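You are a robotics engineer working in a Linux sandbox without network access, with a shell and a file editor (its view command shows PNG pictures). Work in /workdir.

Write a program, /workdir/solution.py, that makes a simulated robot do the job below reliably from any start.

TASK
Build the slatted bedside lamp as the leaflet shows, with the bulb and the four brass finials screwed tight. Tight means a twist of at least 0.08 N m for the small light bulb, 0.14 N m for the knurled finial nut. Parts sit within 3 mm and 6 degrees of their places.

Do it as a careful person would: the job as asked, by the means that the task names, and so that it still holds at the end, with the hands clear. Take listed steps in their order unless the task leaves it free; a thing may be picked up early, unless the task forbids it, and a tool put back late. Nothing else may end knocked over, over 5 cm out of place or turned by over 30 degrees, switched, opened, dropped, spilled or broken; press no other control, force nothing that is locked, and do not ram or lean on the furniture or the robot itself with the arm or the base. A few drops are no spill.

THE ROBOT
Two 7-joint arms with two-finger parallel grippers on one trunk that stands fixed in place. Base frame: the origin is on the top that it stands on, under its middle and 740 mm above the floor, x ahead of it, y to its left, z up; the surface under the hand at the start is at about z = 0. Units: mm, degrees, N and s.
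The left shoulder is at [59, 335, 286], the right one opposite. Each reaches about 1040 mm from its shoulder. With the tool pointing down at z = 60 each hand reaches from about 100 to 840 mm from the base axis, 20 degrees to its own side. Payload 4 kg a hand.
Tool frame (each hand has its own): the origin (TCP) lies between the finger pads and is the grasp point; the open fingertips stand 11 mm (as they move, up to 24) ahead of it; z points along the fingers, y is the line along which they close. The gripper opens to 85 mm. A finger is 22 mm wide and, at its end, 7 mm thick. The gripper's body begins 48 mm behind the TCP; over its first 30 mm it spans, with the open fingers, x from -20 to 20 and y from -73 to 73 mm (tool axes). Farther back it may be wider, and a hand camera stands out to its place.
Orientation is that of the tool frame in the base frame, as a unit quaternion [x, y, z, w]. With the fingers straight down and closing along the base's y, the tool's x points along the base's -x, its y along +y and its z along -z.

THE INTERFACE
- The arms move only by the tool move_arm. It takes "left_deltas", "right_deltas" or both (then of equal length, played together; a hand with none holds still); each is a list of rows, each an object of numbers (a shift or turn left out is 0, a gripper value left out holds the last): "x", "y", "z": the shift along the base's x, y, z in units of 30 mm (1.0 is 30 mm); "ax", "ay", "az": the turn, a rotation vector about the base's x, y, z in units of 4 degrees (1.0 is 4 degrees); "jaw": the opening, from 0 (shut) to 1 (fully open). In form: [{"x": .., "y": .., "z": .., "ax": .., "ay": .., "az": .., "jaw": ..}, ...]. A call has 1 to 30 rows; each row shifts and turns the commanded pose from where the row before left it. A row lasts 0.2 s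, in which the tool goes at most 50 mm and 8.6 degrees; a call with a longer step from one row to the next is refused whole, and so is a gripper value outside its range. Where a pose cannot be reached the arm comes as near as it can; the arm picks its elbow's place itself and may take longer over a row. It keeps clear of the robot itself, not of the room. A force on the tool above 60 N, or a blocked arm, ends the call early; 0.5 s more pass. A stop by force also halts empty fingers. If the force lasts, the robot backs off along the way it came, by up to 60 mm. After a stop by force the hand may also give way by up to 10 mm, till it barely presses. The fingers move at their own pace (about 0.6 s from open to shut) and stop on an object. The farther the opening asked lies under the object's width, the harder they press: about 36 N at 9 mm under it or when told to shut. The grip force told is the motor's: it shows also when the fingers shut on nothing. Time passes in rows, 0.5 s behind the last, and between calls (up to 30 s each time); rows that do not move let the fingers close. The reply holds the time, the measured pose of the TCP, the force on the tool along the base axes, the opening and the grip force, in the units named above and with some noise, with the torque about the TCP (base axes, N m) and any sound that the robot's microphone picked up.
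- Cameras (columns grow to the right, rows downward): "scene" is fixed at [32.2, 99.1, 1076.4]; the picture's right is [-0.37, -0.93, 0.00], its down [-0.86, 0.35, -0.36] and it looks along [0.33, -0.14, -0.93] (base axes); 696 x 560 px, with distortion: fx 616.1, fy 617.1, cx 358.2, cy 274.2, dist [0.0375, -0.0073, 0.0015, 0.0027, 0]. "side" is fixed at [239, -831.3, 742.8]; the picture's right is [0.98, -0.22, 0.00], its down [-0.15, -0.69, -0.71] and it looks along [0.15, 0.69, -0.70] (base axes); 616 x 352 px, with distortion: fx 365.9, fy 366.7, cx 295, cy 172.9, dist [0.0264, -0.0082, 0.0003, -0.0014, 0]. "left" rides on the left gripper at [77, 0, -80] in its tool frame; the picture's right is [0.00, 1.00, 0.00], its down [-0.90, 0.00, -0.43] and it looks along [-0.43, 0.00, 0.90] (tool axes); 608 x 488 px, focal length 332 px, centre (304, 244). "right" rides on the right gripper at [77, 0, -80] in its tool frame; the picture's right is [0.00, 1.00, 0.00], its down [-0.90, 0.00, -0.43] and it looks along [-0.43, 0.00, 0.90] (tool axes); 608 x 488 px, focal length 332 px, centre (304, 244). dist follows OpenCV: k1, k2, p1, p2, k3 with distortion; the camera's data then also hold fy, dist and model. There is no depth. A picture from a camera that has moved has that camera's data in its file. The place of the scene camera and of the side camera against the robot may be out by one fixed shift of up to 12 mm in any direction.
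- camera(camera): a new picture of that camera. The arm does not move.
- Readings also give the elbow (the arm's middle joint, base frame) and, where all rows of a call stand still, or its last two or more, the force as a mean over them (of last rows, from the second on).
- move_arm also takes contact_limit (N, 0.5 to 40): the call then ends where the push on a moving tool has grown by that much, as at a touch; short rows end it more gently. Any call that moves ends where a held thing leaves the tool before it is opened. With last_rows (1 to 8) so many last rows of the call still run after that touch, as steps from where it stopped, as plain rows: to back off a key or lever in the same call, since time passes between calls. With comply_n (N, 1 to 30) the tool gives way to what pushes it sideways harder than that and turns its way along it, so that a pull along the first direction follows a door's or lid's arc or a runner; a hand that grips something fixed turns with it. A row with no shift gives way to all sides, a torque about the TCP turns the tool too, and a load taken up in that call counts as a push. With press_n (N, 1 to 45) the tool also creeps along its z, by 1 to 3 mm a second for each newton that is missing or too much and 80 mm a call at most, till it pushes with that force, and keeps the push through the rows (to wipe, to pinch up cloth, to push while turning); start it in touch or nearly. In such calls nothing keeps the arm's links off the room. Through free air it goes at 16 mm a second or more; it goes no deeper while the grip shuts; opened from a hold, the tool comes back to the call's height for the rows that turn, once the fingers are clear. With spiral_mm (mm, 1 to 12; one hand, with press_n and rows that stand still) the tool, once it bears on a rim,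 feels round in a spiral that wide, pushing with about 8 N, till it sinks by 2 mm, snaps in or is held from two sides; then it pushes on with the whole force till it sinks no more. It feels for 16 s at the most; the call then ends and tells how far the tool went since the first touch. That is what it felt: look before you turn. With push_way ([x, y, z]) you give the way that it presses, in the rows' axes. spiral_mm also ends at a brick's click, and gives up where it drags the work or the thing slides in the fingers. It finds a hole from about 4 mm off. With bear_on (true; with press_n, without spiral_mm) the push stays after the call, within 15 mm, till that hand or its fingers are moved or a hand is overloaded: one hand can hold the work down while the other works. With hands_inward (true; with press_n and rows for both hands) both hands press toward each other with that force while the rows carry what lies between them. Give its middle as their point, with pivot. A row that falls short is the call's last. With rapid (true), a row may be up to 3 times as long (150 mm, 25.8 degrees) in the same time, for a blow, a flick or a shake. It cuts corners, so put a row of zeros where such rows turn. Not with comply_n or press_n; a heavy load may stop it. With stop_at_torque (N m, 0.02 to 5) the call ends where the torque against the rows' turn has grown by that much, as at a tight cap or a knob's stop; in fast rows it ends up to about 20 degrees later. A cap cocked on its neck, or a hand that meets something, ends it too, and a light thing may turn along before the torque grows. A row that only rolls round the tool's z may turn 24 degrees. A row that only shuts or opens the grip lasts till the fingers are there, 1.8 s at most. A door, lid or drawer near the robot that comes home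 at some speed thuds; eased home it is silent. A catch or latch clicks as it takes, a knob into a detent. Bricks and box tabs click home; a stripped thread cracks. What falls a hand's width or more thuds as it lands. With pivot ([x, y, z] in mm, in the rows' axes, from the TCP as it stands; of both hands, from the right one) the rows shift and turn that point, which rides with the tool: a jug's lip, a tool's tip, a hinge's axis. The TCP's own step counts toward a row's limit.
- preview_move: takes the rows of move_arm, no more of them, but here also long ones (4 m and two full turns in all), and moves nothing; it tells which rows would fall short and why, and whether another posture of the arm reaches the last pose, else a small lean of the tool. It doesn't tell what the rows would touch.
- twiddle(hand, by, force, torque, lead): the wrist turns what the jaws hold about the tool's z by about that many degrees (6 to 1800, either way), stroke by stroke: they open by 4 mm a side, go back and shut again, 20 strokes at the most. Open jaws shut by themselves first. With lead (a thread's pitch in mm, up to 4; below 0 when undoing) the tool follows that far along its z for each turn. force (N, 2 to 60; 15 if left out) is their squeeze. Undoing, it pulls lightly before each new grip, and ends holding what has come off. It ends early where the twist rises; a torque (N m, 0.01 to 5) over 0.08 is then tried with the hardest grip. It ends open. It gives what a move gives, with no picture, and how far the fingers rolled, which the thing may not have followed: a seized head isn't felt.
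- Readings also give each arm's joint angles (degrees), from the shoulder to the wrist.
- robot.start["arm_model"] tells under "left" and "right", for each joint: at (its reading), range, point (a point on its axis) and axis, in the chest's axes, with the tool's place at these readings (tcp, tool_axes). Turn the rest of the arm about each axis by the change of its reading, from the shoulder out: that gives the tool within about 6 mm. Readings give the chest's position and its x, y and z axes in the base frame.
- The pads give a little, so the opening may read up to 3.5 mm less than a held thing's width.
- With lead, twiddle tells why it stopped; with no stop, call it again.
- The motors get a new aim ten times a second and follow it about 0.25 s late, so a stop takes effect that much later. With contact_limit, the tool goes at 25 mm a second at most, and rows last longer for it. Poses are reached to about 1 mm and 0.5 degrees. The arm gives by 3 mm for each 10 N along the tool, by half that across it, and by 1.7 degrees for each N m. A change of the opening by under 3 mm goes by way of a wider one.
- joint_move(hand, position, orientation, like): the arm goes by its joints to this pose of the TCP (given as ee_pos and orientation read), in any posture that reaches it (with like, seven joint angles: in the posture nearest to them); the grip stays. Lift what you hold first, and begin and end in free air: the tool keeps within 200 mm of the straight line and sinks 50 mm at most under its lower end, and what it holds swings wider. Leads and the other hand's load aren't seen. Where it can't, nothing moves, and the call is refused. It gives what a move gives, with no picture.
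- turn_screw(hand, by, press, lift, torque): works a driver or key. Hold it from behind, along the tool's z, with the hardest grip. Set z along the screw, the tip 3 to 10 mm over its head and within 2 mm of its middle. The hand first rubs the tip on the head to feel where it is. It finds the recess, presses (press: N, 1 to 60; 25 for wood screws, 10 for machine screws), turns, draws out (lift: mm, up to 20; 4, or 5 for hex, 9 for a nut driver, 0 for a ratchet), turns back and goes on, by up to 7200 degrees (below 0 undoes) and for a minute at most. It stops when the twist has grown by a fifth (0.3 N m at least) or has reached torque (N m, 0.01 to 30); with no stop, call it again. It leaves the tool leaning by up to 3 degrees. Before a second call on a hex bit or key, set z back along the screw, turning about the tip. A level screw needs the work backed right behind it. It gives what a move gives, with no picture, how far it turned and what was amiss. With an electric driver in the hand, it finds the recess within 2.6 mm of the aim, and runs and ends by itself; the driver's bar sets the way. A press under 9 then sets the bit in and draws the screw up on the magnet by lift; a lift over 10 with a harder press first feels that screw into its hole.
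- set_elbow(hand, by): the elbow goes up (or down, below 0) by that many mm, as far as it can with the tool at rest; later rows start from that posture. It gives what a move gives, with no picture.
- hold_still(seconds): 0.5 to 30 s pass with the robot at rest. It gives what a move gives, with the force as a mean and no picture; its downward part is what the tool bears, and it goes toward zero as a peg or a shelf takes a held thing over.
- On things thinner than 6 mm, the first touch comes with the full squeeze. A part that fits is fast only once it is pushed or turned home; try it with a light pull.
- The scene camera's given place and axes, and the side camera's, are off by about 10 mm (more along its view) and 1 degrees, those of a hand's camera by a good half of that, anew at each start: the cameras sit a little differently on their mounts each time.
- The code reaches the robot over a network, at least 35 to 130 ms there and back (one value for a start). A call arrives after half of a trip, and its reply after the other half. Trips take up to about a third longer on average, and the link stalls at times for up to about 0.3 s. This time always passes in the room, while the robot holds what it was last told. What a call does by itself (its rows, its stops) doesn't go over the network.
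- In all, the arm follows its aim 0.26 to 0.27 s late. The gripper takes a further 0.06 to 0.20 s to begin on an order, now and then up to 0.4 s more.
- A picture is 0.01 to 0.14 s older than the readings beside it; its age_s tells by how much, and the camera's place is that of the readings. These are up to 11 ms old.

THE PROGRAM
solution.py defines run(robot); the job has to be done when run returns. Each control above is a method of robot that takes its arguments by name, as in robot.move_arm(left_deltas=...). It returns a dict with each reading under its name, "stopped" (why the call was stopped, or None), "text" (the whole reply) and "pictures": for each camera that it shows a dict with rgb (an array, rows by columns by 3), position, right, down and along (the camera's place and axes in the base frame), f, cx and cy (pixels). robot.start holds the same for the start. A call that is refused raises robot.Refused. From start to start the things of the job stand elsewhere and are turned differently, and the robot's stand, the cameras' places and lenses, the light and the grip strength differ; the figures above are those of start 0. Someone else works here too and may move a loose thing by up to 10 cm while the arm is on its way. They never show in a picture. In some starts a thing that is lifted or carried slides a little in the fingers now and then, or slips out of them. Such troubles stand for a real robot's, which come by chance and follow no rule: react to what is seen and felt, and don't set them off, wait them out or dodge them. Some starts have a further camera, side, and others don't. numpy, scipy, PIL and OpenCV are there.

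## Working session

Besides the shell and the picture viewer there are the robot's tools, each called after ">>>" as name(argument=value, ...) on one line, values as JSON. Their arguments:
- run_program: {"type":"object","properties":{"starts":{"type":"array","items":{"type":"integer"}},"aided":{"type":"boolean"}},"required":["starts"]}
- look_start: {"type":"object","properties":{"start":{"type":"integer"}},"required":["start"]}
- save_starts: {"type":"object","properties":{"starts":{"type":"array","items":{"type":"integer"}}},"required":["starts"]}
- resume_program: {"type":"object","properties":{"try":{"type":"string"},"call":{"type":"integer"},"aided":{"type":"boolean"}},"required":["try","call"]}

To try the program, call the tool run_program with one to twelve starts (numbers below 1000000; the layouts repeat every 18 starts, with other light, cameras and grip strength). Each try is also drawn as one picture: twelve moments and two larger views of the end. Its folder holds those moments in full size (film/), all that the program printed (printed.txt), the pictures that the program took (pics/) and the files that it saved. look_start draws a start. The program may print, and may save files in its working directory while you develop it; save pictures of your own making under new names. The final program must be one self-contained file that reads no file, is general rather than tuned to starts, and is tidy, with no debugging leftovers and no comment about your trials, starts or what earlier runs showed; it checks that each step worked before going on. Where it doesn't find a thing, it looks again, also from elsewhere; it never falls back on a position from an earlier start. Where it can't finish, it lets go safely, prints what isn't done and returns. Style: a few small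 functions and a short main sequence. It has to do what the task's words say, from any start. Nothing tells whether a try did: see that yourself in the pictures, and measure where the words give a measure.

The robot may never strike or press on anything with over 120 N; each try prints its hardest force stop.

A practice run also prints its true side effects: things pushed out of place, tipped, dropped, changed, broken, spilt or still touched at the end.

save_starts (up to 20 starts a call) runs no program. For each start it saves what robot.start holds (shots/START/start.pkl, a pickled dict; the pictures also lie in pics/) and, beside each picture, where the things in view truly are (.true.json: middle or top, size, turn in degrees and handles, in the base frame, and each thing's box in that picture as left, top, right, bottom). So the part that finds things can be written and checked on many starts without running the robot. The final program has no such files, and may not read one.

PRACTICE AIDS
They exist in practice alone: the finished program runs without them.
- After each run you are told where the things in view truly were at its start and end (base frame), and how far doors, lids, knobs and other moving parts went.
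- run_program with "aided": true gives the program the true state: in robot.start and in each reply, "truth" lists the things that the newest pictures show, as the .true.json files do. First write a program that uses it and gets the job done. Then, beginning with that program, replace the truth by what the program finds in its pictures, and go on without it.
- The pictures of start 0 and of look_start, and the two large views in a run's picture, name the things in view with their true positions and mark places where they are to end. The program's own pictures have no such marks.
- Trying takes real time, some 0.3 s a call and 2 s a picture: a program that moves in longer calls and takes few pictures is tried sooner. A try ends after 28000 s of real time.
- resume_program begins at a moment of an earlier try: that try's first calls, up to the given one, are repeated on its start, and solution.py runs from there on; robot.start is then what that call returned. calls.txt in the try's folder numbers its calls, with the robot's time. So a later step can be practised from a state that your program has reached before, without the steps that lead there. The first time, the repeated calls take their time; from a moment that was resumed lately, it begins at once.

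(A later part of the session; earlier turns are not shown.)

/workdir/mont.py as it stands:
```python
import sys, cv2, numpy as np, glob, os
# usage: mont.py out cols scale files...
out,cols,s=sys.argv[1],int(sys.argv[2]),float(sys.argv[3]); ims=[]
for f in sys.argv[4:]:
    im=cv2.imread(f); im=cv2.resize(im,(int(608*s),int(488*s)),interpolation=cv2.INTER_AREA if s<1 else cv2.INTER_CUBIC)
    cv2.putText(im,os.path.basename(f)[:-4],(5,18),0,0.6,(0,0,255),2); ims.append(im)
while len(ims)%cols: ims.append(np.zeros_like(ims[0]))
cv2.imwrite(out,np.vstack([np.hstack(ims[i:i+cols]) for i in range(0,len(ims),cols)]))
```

View /workdir/v/sc_a.png

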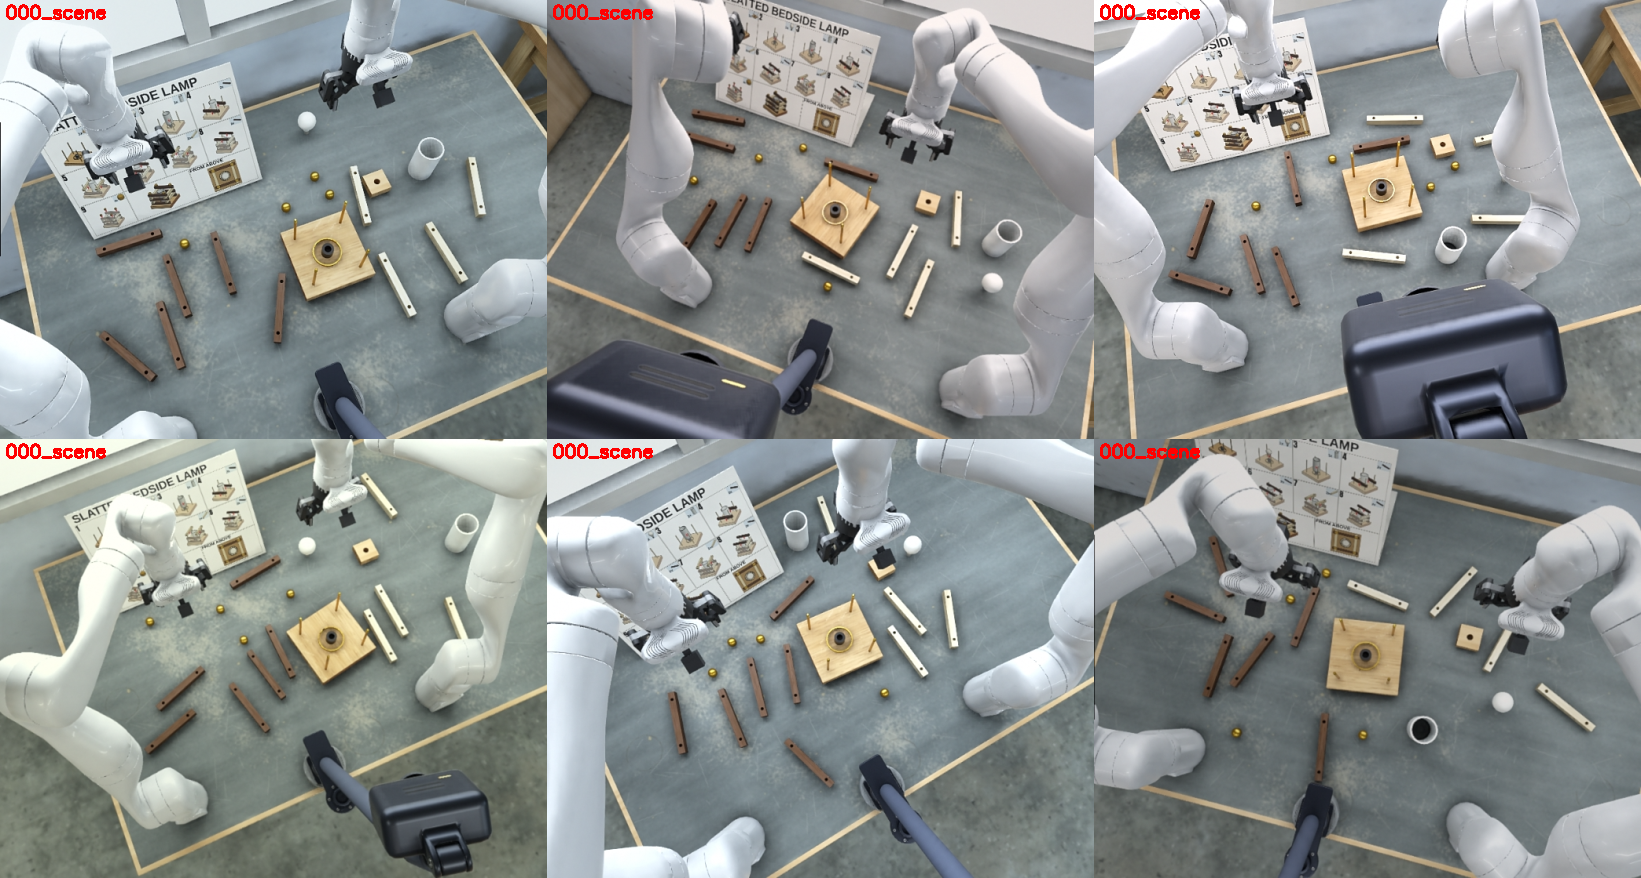

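View /workdir/v/sc_b.png

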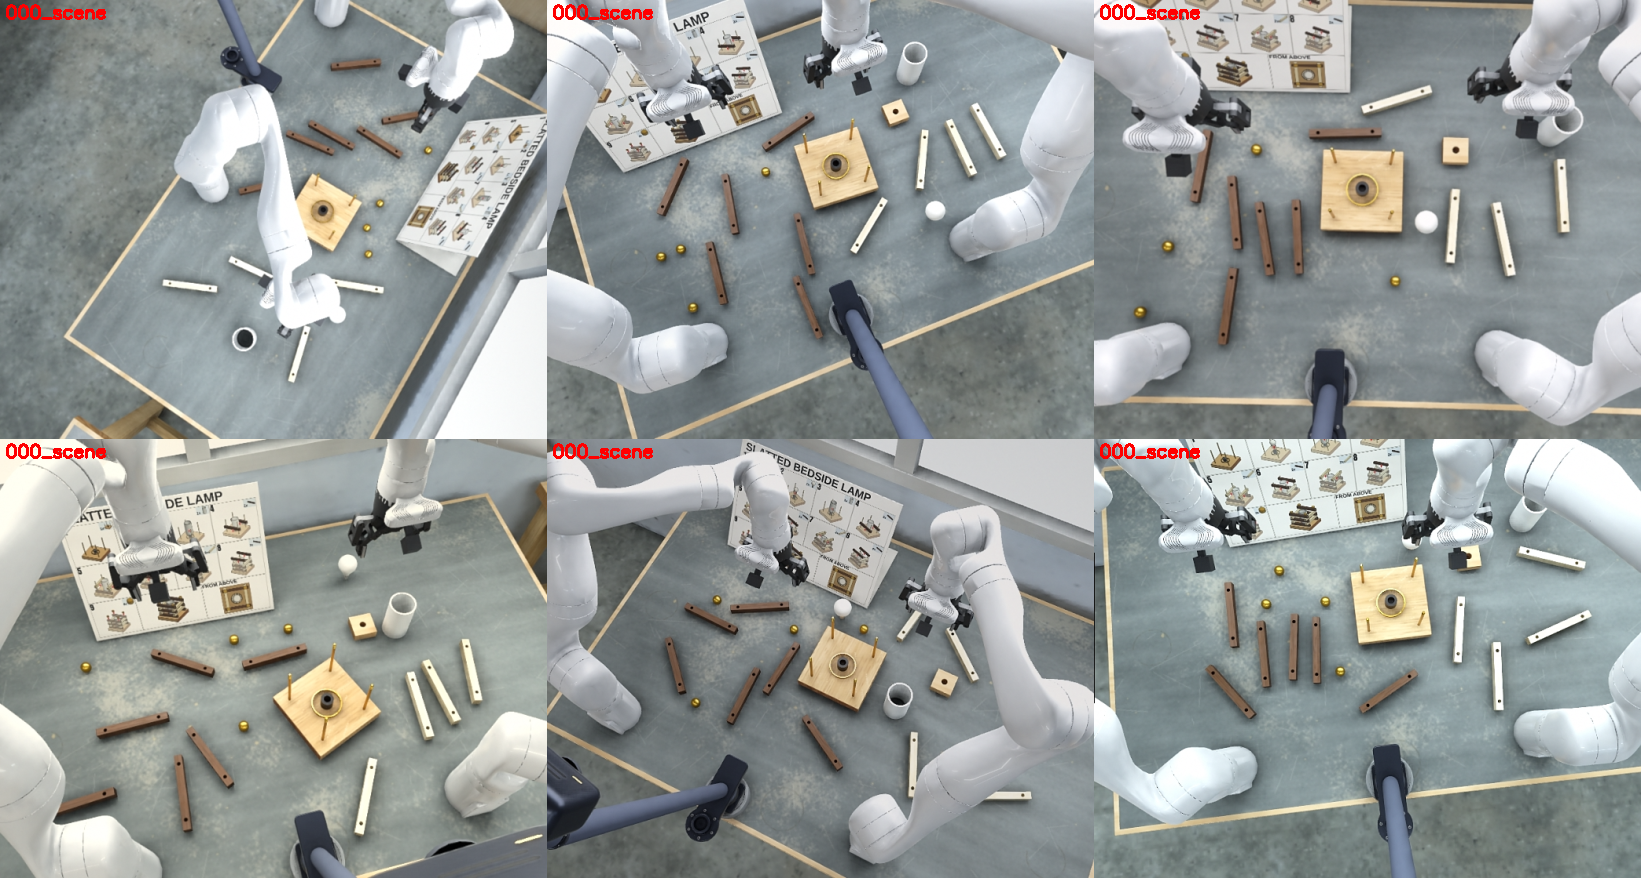

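View /workdir/v/sc_c.png

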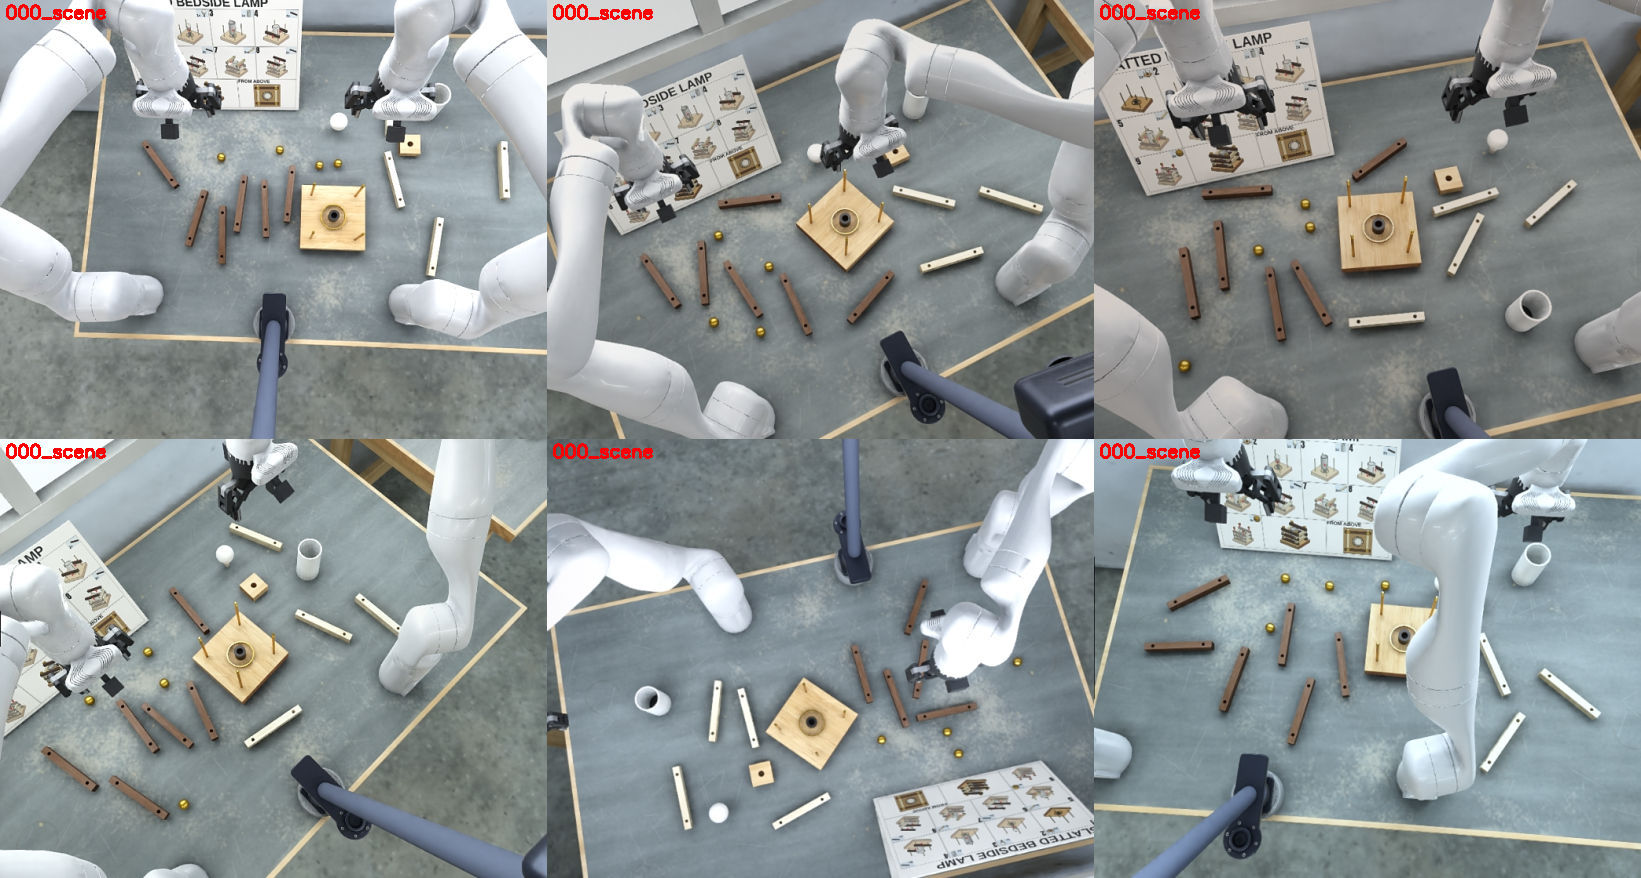

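```bash
cd /workdir && cat > arm1.py <<'EOF'
import numpy as np
from scipy.spatial.transform import Rotation as Rot
np.set_printoptions(precision=1,suppress=True,linewidth=160)
DOWN = Rot.from_quat([0, 1, 0, 0])
def wrap(a, period=360): return (a + period / 2) % period - period / 2
def spin(yaw): return Rot.from_euler("z", yaw, degrees=True)
def down(yaw, pitch=0): return spin(yaw) * Rot.from_euler("y", -pitch, degrees=True) * DOWN
def bearing(v): return np.degrees(np.arctan2(v[1], v[0]))
def heading(rot): return bearing(rot.apply([0, 1, 0])) - 90
class Arm:
    def __init__(self, robot, side):
        self.robot, self.side = robot, side
        self.sign = 1 if side == "left" else -1
        self.shoulder = np.array([59, 335 * self.sign, 286])
        self.read(robot.start)
    def read(self, reply):
        self.reply = reply
        self.pos = np.array(reply[self.side + "_ee_pos"], float)
        self.rot = Rot.from_quat(reply[self.side + "_orientation"])
        self.width = reply[self.side + "_grip_width"]
        self.joints = np.array(reply[self.side + "_joint angles"])
        self.elbow = np.array(reply[self.side + "_elbow"])
        return reply["stopped"]
    def rows(self, steps, jaw=None, **options):
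        rows = [dict(zip(("x", "y", "z", "ax", "ay", "az"), map(float, np.divide(s, [30, 30, 30, 4, 4, 4])))) for s in steps]
        if jaw is not None: rows[0]["jaw"] = jaw / 85
        for i in range(0, len(rows), 30):
            stop = self.read(self.robot.move_arm(**{self.side + "_deltas": rows[i:i + 30]}, **options))
            if stop: return stop
    def roll_at(self, pos, yaw):
        swing = wrap(bearing(pos - self.shoulder) - bearing(self.pos - self.shoulder))
        return wrap(self.joints[6] - self.sign * (yaw - heading(self.rot) - swing)), swing
    def move(self, pos, rot=None, step=45, **options):
        pos = np.array(pos, float)
        rot = self.rot if rot is None else rot
        roll, swing = self.roll_at(pos, heading(rot))
        turn = self.sign * (self.joints[6] - roll) + swing
        tilt = (spin(-turn) * rot * self.rot.inv()).as_rotvec()
        n = int(max(np.linalg.norm(pos - self.pos) / step, (abs(turn) + np.degrees(np.linalg.norm(tilt))) / 8)) + 1
        rots = [spin(turn * i / n) * Rot.from_rotvec(tilt * i / n) for i in range(n + 1)]
        t0=self.reply['time']
        stop = self.rows([np.r_[(pos - self.pos) / n, (b * a.inv()).as_rotvec(degrees=True)] for a, b in zip(rots, rots[1:])], **options)
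        d=self.pos-self.rot.apply([0,0,309.5])-self.shoulder; d/=np.linalg.norm(d); e=self.elbow-self.shoulder; e-=d*(e@d); up=np.array([0,0,1.])-d*d[2]
        print(self.side[0], pos, 'err', self.pos-pos, round(np.degrees((rot*self.rot.inv()).magnitude()),1), 'roll', round(roll), self.joints.round(), 'swivel', round(np.degrees(np.arctan2(np.cross(up,e)@d,up@e))), 'dt', round(self.reply['time']-t0,1), n, stop or '', [k for k in self.reply if 'reach' in k] or '')
        return stop
    def snap(self): return self.robot.camera(camera=self.side)["pictures"][self.side]
EOF
cat > solution.py <<'EOF'
import sys; sys.path.insert(0,'/workdir')
from arm1 import *
VIEWS=[(450,100,330,10,0),(480,380,330,45,0),(380,480,300,100,0),(300,540,280,170,0),(400,330,220,180,0),(280,130,280,180,0),(330,60,280,260,0),(400,200,220,270,0),(450,250,380,180,-20),(330,560,330,90,0)]
def run(robot):
    arms=[Arm(robot,s) for s in('left','right')]
    for a in arms: a.move([330,560*a.sign,330],down(90*a.sign))
    for a in arms:
        for x,y,z,yaw,p in VIEWS:
            a.move([x,y*a.sign,z],down(yaw*a.sign,p)); a.snap()
    robot.camera(camera='scene')
EOF
```

```text
(no output)
```

>>> run_program(starts=[1,2,5])

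```text
start 1: the program ran to its end; ended at 72 s after 44 calls; force stops 0; side effects: none; picture: runs/010_start1/film.png
truly, at the start (base frame, mm): lamp base middle [350.0, 71.0, 75.0], turned -14.0 degrees; frosted sleeve middle [421.0, -327.0, 52.0], turned -82.0 degrees; walnut slat middle [434.0, 472.0, 11.0], turned -87.0 degrees; walnut slat middle [204.0, 384.0, 11.0], turned 176.0 degrees; maple slat middle [246.0, -182.0, 11.0], turned 174.0 degrees; maple slat middle [455.0, -221.0, 11.0], turned 12.0 degrees; walnut slat middle [245.0, 314.0, 11.0], turned 178.0 degrees; walnut slat middle [516.0, 483.0, 11.0], turned 99.0 degrees; maple slat middle [217.0, 33.0, 11.0], turned 85.0 degrees; maple slat middle [321.0, -117.0, 11.0], turned 172.0 degrees; walnut slat middle [259.0, 245.0, 11.0], turned 2.0 degrees; walnut slat middle [492.0, 78.0, 11.0], turned 90.0 degrees; small light bulb middle [305.0, -330.0, 39.0], turned 136.0 degrees; knurled finial nut middle [511.0, 224.0, 11.0], turned 31.0 degrees; knurled finial nut middle [438.0, 325.0, 11.0], turned -107.0 degrees; knurled finial nut middle [172.0, 24.0, 11.0], turned 8.0 degrees
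truly, at the end (base frame, mm): lamp base middle [350.0, 71.0, 75.0], turned -14.0 degrees; frosted sleeve middle [421.0, -327.0, 52.0], turned -82.0 degrees; walnut slat middle [434.0, 472.0, 11.0], turned -87.0 degrees; walnut slat middle [204.0, 384.0, 11.0], turned 176.0 degrees; maple slat middle [246.0, -182.0, 11.0], turned 174.0 degrees; maple slat middle [455.0, -221.0, 11.0], turned 12.0 degrees; walnut slat middle [245.0, 314.0, 11.0], turned 178.0 degrees; walnut slat middle [516.0, 483.0, 11.0], turned 99.0 degrees; maple slat middle [217.0, 33.0, 11.0], turned 85.0 degrees; maple slat middle [321.0, -117.0, 11.0], turned 172.0 degrees; walnut slat middle [259.0, 245.0, 11.0], turned 2.0 degrees; walnut slat middle [492.0, 78.0, 11.0], turned 90.0 degrees; small light bulb middle [305.0, -330.0, 39.0], turned 136.0 degrees; knurled finial nut middle [511.0, 224.0, 11.0], turned 31.0 degrees; knurled finial nut middle [438.0, 325.0, 11.0], turned -107.0 degrees; knurled finial nut middle [172.0, 24.0, 11.0], turned 8.0 degrees
l [330. 560. 330.] err [ 0.2 -0.5 -0.9] 0.2 roll 154 [-18.   6.  26.  96.  -3.  78. 134.] swivel 4 dt 8.1 34  
r [ 330. -560.  330.] err [-3.9 -1.   2.8] 0.2 roll 122 [-27.   6.  16.  96.  -2.  78. 133.] swivel -2 dt 11.5 12  
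l [450. 100. 330.] err [-0.3  0.8  2.3] 0.3 roll 143 [ 25.  20.  -8.  78.   2.  82. 138.] swivel -4 dt 7.0 11  
l [480. 380. 330.] err [ 0.4  0.7 -1.6] 0.3 roll 140 [ -1.  16.   8.  84.  -2.  80. 144.] swivel 2 dt 2.9 7  
l [380. 480. 300.] err [ 0.2 -1.7  0.6] 0.2 roll 107 [ -8.   7.  20. 101.  -2.  73. 108.] swivel 3 dt 2.1 7  
l [300. 540. 280.] err [ 0.1  0.7 -0.1] 0.4 roll 54 [-13.   3.  30. 109.  -2.  68.  54.] swivel 2 dt 3.3 9  
l [400. 330. 220.] err [-3.   2.3 -1.5] 0.3 roll 2 [ 10.  10.  12. 114.  -2.  57.   3.] swivel 2 dt 2.7 6  
l [280. 130. 280.] err [ 0.7 -0.1  1.9] 0.3 roll -39 [ 35.   1.  -8. 111.   0.  68. -42.] swivel 0 dt 2.0 6  
l [330.  60. 280.] err [ 2.6 -1.7 -2.6] 0.2 roll -125 [  46.   12.    1.   98.   -0.   69. -124.] swivel -1 dt 3.1 11  
l [400. 200. 220.] err [-2.8 -0.5  1.4] 0.3 roll -111 [  29.   13.   10.  109.   -3.   58. -108.] swivel 3 dt 2.3 4  
l [450. 250. 380.] err [ 2.6 -1.9 -0.3] 0.2 roll -8 [ 22.  -2.   6.  99.   6.  64. -18.] swivel -1 dt 3.6 14  
l [330. 560. 330.] err [-2.6  4.   2.3] 0.2 roll 125 [ -4.   7.  42.  96.  -5.  79. 137.] swivel 7 dt 3.9 14  
r [ 450. -100.  330.] err [ 8.2  0.9 -4.2] 0.3 roll 142 [ 18.  22. -18.  76.   7.  83. 134.] swivel 9 dt 33.1 11  
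r [ 480. -380.  330.] err [-2.  -0.3  0.9] 0.6 roll 136 [-11.  15.  -5.  84.   2.  80. 141.] swivel 2 dt 2.9 7  
r [ 380. -480.  300.] err [-0.9  1.4 -0.1] 0.5 roll 104 [-19.   7.   7. 100.  -1.  73. 107.] swivel -1 dt 2.9 7  
r [ 300. -540.  280.] err [-0.2 -3.1  0.3] 0.5 roll 53 [-25.   3.  18. 108.  -1.  68.  53.] swivel -1 dt 2.5 9  
r [ 400. -330.  220.] err [-0.5  1.7 -2. ] 0.3 roll 2 [  1.  11.   1. 112.  -0.  57.   0.] swivel 0 dt 2.7 6  
r [ 280. -130.  280.] err [-1.7  2.3  0. ] 0.4 roll -42 [ 25.   1. -18. 111.   0.  68. -43.] swivel 1 dt 2.7 6  
r [330. -60. 280.] err [ 2.7 -1.1  0.4] 0.4 roll -125 [  35.   13.  -12.   97.    3.   70. -127.] swivel 4 dt 2.9 11  
r [ 400. -200.  220.] err [-2.6  2.2  0.9] 0.3 roll -114 [  19.   13.   -3.  109.    1.   58. -112.] swivel 1 dt 2.3 4  
r [ 450. -250.  380.] err [ 1.1 -2.  -0.1] 0.3 roll -12 [ 10.  -2.  -5.  98.   6.  64. -16.] swivel 0 dt 4.3 14  
r [ 330. -560.  330.] err [ 0.8  2.5 -0.7] 0.3 roll 125 [-18.   6.  25.  96.  -3.  78. 134.] swivel -4 dt 4.4 14

start 2: the program ran to its end; ended at 69 s after 44 calls; force stops 0; side effects: none; picture: runs/010_start2/film.png
truly, at the start (base frame, mm): lamp base middle [330.0, -100.0, 75.0], turned -90.0 degrees; frosted sleeve middle [144.0, -214.0, 52.0], turned 109.0 degrees; walnut slat middle [220.0, 368.0, 11.0], turned -122.0 degrees; walnut slat middle [184.0, 173.0, 11.0], turned -171.0 degrees; maple slat middle [408.0, -451.0, 11.0], turned 89.0 degrees; maple slat middle [187.0, -368.0, 11.0], turned 75.0 degrees; walnut slat middle [355.0, 349.0, 11.0], turned -26.0 degrees; walnut slat middle [234.0, 243.0, 11.0], turned -173.0 degrees; maple slat middle [177.0, -40.0, 11.0], turned 69.0 degrees; maple slat middle [531.0,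 -192.0, 11.0], turned -104.0 degrees; walnut slat middle [431.0, 106.0, 11.0], turned 0.0 degrees; walnut slat middle [467.0, -138.0, 11.0], turned 87.0 degrees; small light bulb middle [289.0, -413.0, 39.0], turned 157.0 degrees; knurled finial nut middle [317.0, -226.0, 11.0], turned 102.0 degrees; knurled finial nut middle [357.0, -304.0, 11.0], turned -12.0 degrees; knurled finial nut middle [459.0, -3.0, 11.0], turned 43.0 degrees
truly, at the end (base frame, mm): lamp base middle [330.0, -100.0, 75.0], turned -90.0 degrees; frosted sleeve middle [144.0, -214.0, 52.0], turned 109.0 degrees; walnut slat middle [220.0, 368.0, 11.0], turned -122.0 degrees; walnut slat middle [184.0, 173.0, 11.0], turned -171.0 degrees; maple slat middle [408.0, -451.0, 11.0], turned 89.0 degrees; maple slat middle [187.0, -368.0, 11.0], turned 75.0 degrees; walnut slat middle [355.0, 349.0, 11.0], turned -26.0 degrees; walnut slat middle [234.0, 243.0, 11.0], turned -173.0 degrees; maple slat middle [177.0, -40.0, 11.0], turned 69.0 degrees; maple slat middle [531.0, -192.0, 11.0], turned -104.0 degrees; walnut slat middle [431.0, 106.0, 11.0], turned 0.0 degrees; walnut slat middle [467.0, -138.0, 11.0], turned 87.0 degrees; small light bulb middle [289.0, -413.0, 39.0], turned 157.0 degrees; knurled finial nut middle [317.0, -226.0, 11.0], turned 102.0 degrees; knurled finial nut middle [357.0, -304.0, 11.0], turned -12.0 degrees; knurled finial nut middle [459.0, -3.0, 11.0], turned 43.0 degrees
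l [330. 560. 330.] err [ 1.  -0.7  0.5] 0.3 roll 121 [-32.   6.  10.  96.  -1.  78. 132.] swivel 1 dt 3.8 12  
r [ 330. -560.  330.] err [-0.8 -0.4  0.4] 0.3 roll 158 [-14.   6.  31.  96.  -3.  78. 135.] swivel -5 dt 11.8 34  
l [450. 100. 330.] err [ 0.6 -1.4 -0.6] 0.4 roll 142 [ 14.  22. -26.  78.  10.  83. 131.] swivel -12 dt 11.0 11  
l [480. 380. 330.] err [-0.7  1.   1.3] 0.5 roll 133 [-16.  16. -12.  84.   3.  81. 139.] swivel -5 dt 2.1 7  
l [380. 480. 300.] err [-0.8 -1.1 -0.7] 0.1 roll 102 [-25.   7.   0. 100.  -0.  73. 105.] swivel 0 dt 2.2 7  
l [300. 540. 280.] err [-0.4  0.   0.6] 0.4 roll 51 [-30.   4.  12. 108.  -1.  69.  53.] swivel 1 dt 2.5 9  
l [400. 330. 220.] err [ 0.   0.7 -1.1] 0.5 roll 2 [ -4.  11.  -5. 112.   1.  57.  -2.] swivel -2 dt 2.7 6  
l [280. 130. 280.] err [-1.1  1.   1. ] 0.3 roll -43 [ 20.   1. -23. 110.   1.  68. -43.] swivel -1 dt 2.1 6  
l [330.  60. 280.] err [-0.3 -1.9  0. ] 0.4 roll -125 [  31.   13.  -17.   98.    4.   70. -129.] swivel -5 dt 3.7 11  
l [400. 200. 220.] err [1.3 0.8 0. ] 0.3 roll -115 [  15.   14.   -7.  108.    2.   58. -113.] swivel -3 dt 2.3 4  
l [450. 250. 380.] err [ 0.1 -1.5  0. ] 0.3 roll -14 [  5.  -2. -10.  98.   5.  65. -17.] swivel 1 dt 3.6 14  
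l [330. 560. 330.] err [-0.9  0.3 -0.7] 0.2 roll 126 [-22.   6.  21.  96.  -2.  78. 134.] swivel 2 dt 3.9 14  
r [ 450. -100.  330.] err [ 0.6 -0.9  0.1] 0.4 roll 144 [ 28.  20.  -3.  78.   1.  83. 139.] swivel 2 dt 31.8 11  
r [ 480. -380.  330.] err [-0.3  0.9 -0.3] 0.3 roll 141 [  3.  16.  13.  84.  -4.  81. 146.] swivel -5 dt 2.9 7  
r [ 380. -480.  300.] err [ 0.  -0.3  0.5] 0.4 roll 109 [ -4.   7.  24. 101.  -3.  73. 109.] swivel -4 dt 2.1 7  
r [ 300. -540.  280.] err [0.2 1.2 0. ] 0.4 roll 56 [ -9.   3.  34. 109.  -2.  68.  54.] swivel -2 dt 2.6 9  
r [ 400. -330.  220.] err [ 0.2 -2.2  0.2] 0.4 roll 3 [ 18.  11.  22. 113.  -5.  58.   6.] swivel -5 dt 2.7 6  
r [ 280. -130.  280.] err [-1.1 -0.2  0.2] 0.4 roll -36 [ 44.   0.   1. 111.   0.  68. -42.] swivel 0 dt 2.1 6  
r [330. -60. 280.] err [ 0.1  0.9 -0.7] 0.3 roll -125 [  49.   12.    5.   98.   -1.   70. -124.] swivel 0 dt 2.9 11  
r [ 400. -200.  220.] err [0.6 1.6 0.8] 0.5 roll -109 [  32.   13.   14.  109.   -4.   58. -106.] swivel -3 dt 2.3 4  
r [ 450. -250.  380.] err [ 0.1 -0.8  0.6] 0.5 roll -7 [ 26.  -3.  10.  99.   6.  64. -18.] swivel 0 dt 4.3 14  
r [ 330. -560.  330.] err [-1.6  0.5 -1.6] 0.2 roll 124 [  2.   7.  48.  97.  -5.  78. 138.] swivel -8 dt 3.7 14

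start 5: the program ran to its end; ended at 63 s after 43 calls; force stops 0; side effects: none; picture: runs/010_start5/film.png
truly, at the start (base frame, mm): lamp base middle [366.0, -18.0, 75.0], turned -82.0 degrees; frosted sleeve middle [237.0, -179.0, 52.0], turned 40.0 degrees; walnut slat middle [381.0, 401.0, 11.0], turned -99.0 degrees; walnut slat middle [261.0, 309.0, 11.0], turned -4.0 degrees; maple slat middle [368.0, -486.0, 11.0], turned -116.0 degrees; maple slat middle [477.0, -315.0, 11.0], turned -15.0 degrees; walnut slat middle [295.0, 236.0, 11.0], turned -21.0 degrees; walnut slat middle [423.0, 144.0, 11.0], turned 174.0 degrees; maple slat middle [515.0, -8.0, 11.0], turned -98.0 degrees; maple slat middle [567.0, -179.0, 11.0], turned -29.0 degrees; walnut slat middle [143.0, 27.0, 11.0], turned -171.0 degrees; walnut slat middle [490.0, 370.0, 11.0], turned -147.0 degrees; small light bulb middle [339.0, -337.0, 39.0], turned -96.0 degrees; knurled finial nut middle [455.0, 190.0, 11.0], turned 100.0 degrees; knurled finial nut middle [538.0, 125.0, 11.0], turned 83.0 degrees; knurled finial nut middle [191.0, -56.0, 11.0], turned 30.0 degrees
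truly, at the end (base frame, mm): lamp base middle [366.0, -18.0, 75.0], turned -82.0 degrees; frosted sleeve middle [237.0, -179.0, 52.0], turned 40.0 degrees; walnut slat middle [381.0, 401.0, 11.0], turned -99.0 degrees; walnut slat middle [261.0, 309.0, 11.0], turned -4.0 degrees; maple slat middle [368.0, -486.0, 11.0], turned -116.0 degrees; maple slat middle [477.0, -315.0, 11.0], turned -15.0 degrees; walnut slat middle [295.0, 236.0, 11.0], turned -21.0 degrees; walnut slat middle [423.0, 144.0, 11.0], turned 174.0 degrees; maple slat middle [515.0, -8.0, 11.0], turned -98.0 degrees; maple slat middle [567.0, -179.0, 11.0], turned -29.0 degrees; walnut slat middle [143.0, 27.0, 11.0], turned -171.0 degrees; walnut slat middle [490.0, 370.0, 11.0], turned -147.0 degrees; small light bulb middle [339.0, -337.0, 39.0], turned -96.0 degrees; knurled finial nut middle [455.0, 190.0, 11.0], turned 100.0 degrees; knurled finial nut middle [538.0, 125.0, 11.0], turned 83.0 degrees; knurled finial nut middle [191.0, -56.0, 11.0], turned 30.0 degrees
l [330. 560. 330.] err [-0.1  1.1 -0.2] 0.3 roll 117 [-48.   7.  -8.  95.   1.  78. 129.] swivel -2 dt 3.9 12  
r [ 330. -560.  330.] err [ 0.6 -1.2 -0.2] 0.4 roll 100 [-90.  14. -62.  94.  13.  80. 116.] swivel 17 dt 6.8 12  
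l [450. 100. 330.] err [-0.9  0.8  0.5] 0.1 roll 139 [  3.  25. -43.  77.  17.  84. 125.] swivel -22 dt 6.5 11  
l [480. 380. 330.] err [ 0.4 -2.4 -1. ] 0.6 roll 127 [-29.  18. -31.  83.   9.  81. 133.] swivel -12 dt 2.8 7  
l [380. 480. 300.] err [ 1.   0.8 -0.1] 0.2 roll 96 [-40.   8. -17. 100.   3.  73. 102.] swivel -3 dt 2.8 7  
l [300. 540. 280.] err [ 0.4 -0.3 -0.4] 0.5 roll 48 [-45.   4.  -4. 108.   0.  68.  51.] swivel -1 dt 2.4 9  
l [400. 330. 220.] err [-0.6  1.1  0.7] 0.5 roll 0 [-19.  12. -22. 112.   5.  58.  -5.] swivel -6 dt 2.6 6  
l [280. 130. 280.] err [ 0.7 -1.2  0.6] 0.4 roll -48 [  5.   2. -38. 110.   2.  68. -44.] swivel -2 dt 2.8 6  
l [330.  60. 280.] err [-1.3  0.6 -0.5] 0.4 roll -126 [  20.   14.  -31.   98.    8.   70. -133.] swivel -10 dt 2.6 10  
l [400. 200. 220.] err [ 1.1  0.  -0.9] 0.4 roll -119 [   3.   15.  -22.  108.    6.   58. -118.] swivel -7 dt 2.2 4  
l [450. 250. 380.] err [-0.2 -0.8  0.2] 0.3 roll -18 [ -9.  -2. -24.  98.   5.  64. -16.] swivel 1 dt 3.4 14  
l [330. 560. 330.] err [-2.4  0.2  0.8] 0.3 roll 126 [-34.   6.   7.  96.  -1.  78. 132.] swivel 1 dt 3.6 14  
r [ 450. -100.  330.] err [-0.3  2.4 -0.6] 0.3 roll 126 [ -7.  34. -68.  76.  31.  90. 112.] swivel 41 dt 31.6 11  
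r [ 480. -380.  330.] err [0.1 0.2 1.1] 0.4 roll 115 [-48.  28. -66.  82.  25.  86. 118.] swivel 33 dt 2.8 7  
r [ 380. -480.  300.] err [ 0.   0.1 -0.2] 0.3 roll 81 [-71.  14. -56.  99.  12.  74.  92.] swivel 15 dt 2.0 7  
r [ 300. -540.  280.] err [-0.2 -1.3  0.3] 0.2 roll 39 [-77.   6. -38. 107.   4.  68.  47.] swivel 5 dt 2.5 9  
r [ 400. -330.  220.] err [ 0.2 -0.8 -0.6] 0.5 roll -4 [-39.  16. -48. 111.  14.  59. -15.] swivel 15 dt 2.6 6  
r [ 280. -130.  280.] err [-0.8 -0.7  0.3] 0.2 roll -57 [-18.   4. -63. 110.   4.  68. -46.] swivel 4 dt 1.9 6  
r [330. -60. 280.] err [1.4 0.4 0.3] 0.6 roll -129 [  11.   17.  -44.   96.   13.   72. -138.] swivel 16 dt 2.9 11  
r [ 400. -200.  220.] err [-0.5 -0.3  0.2] 0.5 roll -124 [ -10.   17.  -38.  108.   12.   59. -123.] swivel 13 dt 2.2 4  
r [ 450. -250.  380.] err [ 0.1  2.9 -0.2] 0.4 roll -24 [-32.  -2. -45.  98.   4.  64. -15.] swivel -3 dt 3.7 14  
r [ 330. -560.  330.] err [-0.3  1.  -1.3] 0.4 roll 127 [-44.   6.  -5.  96.   1.  78. 129.] swivel 1 dt 3.5 14
```

```bash
cd /workdir; ls runs
```

```text
002_start0
003_start0
004_start0
005_start0
006_start0
007_start0
008_start0
009_start0
010_start1
010_start2
010_start5
```

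```bash
cd /workdir && ls runs/010_start2/pics | head -50 | tr '\n' ' '; python mont.py v/a.png 4 0.75 $(ls runs/010_start2/pics/*left.png); python mont.py v/b.png 4 0.75 $(ls runs/010_start2/pics/*right.png)
```

```text
000_left.json 000_left.png 000_right.json 000_right.png 000_scene.json 000_scene.png 000_side.json 000_side.png 006_left.json 006_left.png 009_left.json 009_left.png 011_left.json 011_left.png 013_left.json 013_left.png 016_left.json 016_left.png 018_left.json 018_left.png 021_left.json 021_left.png 023_left.json 023_left.png 026_left.json 026_left.png 028_left.json 028_left.png 031_right.json 031_right.png 033_right.json 033_right.png 036_right.json 036_right.png 038_right.json 038_right.png 041_right.json 041_right.png 043_right.json 043_right.png 046_right.json 046_right.png 048_right.json 048_right.png 051_right.json 051_right.png 053_right.json 053_right.png 054_scene.json 054_scene.png 
```

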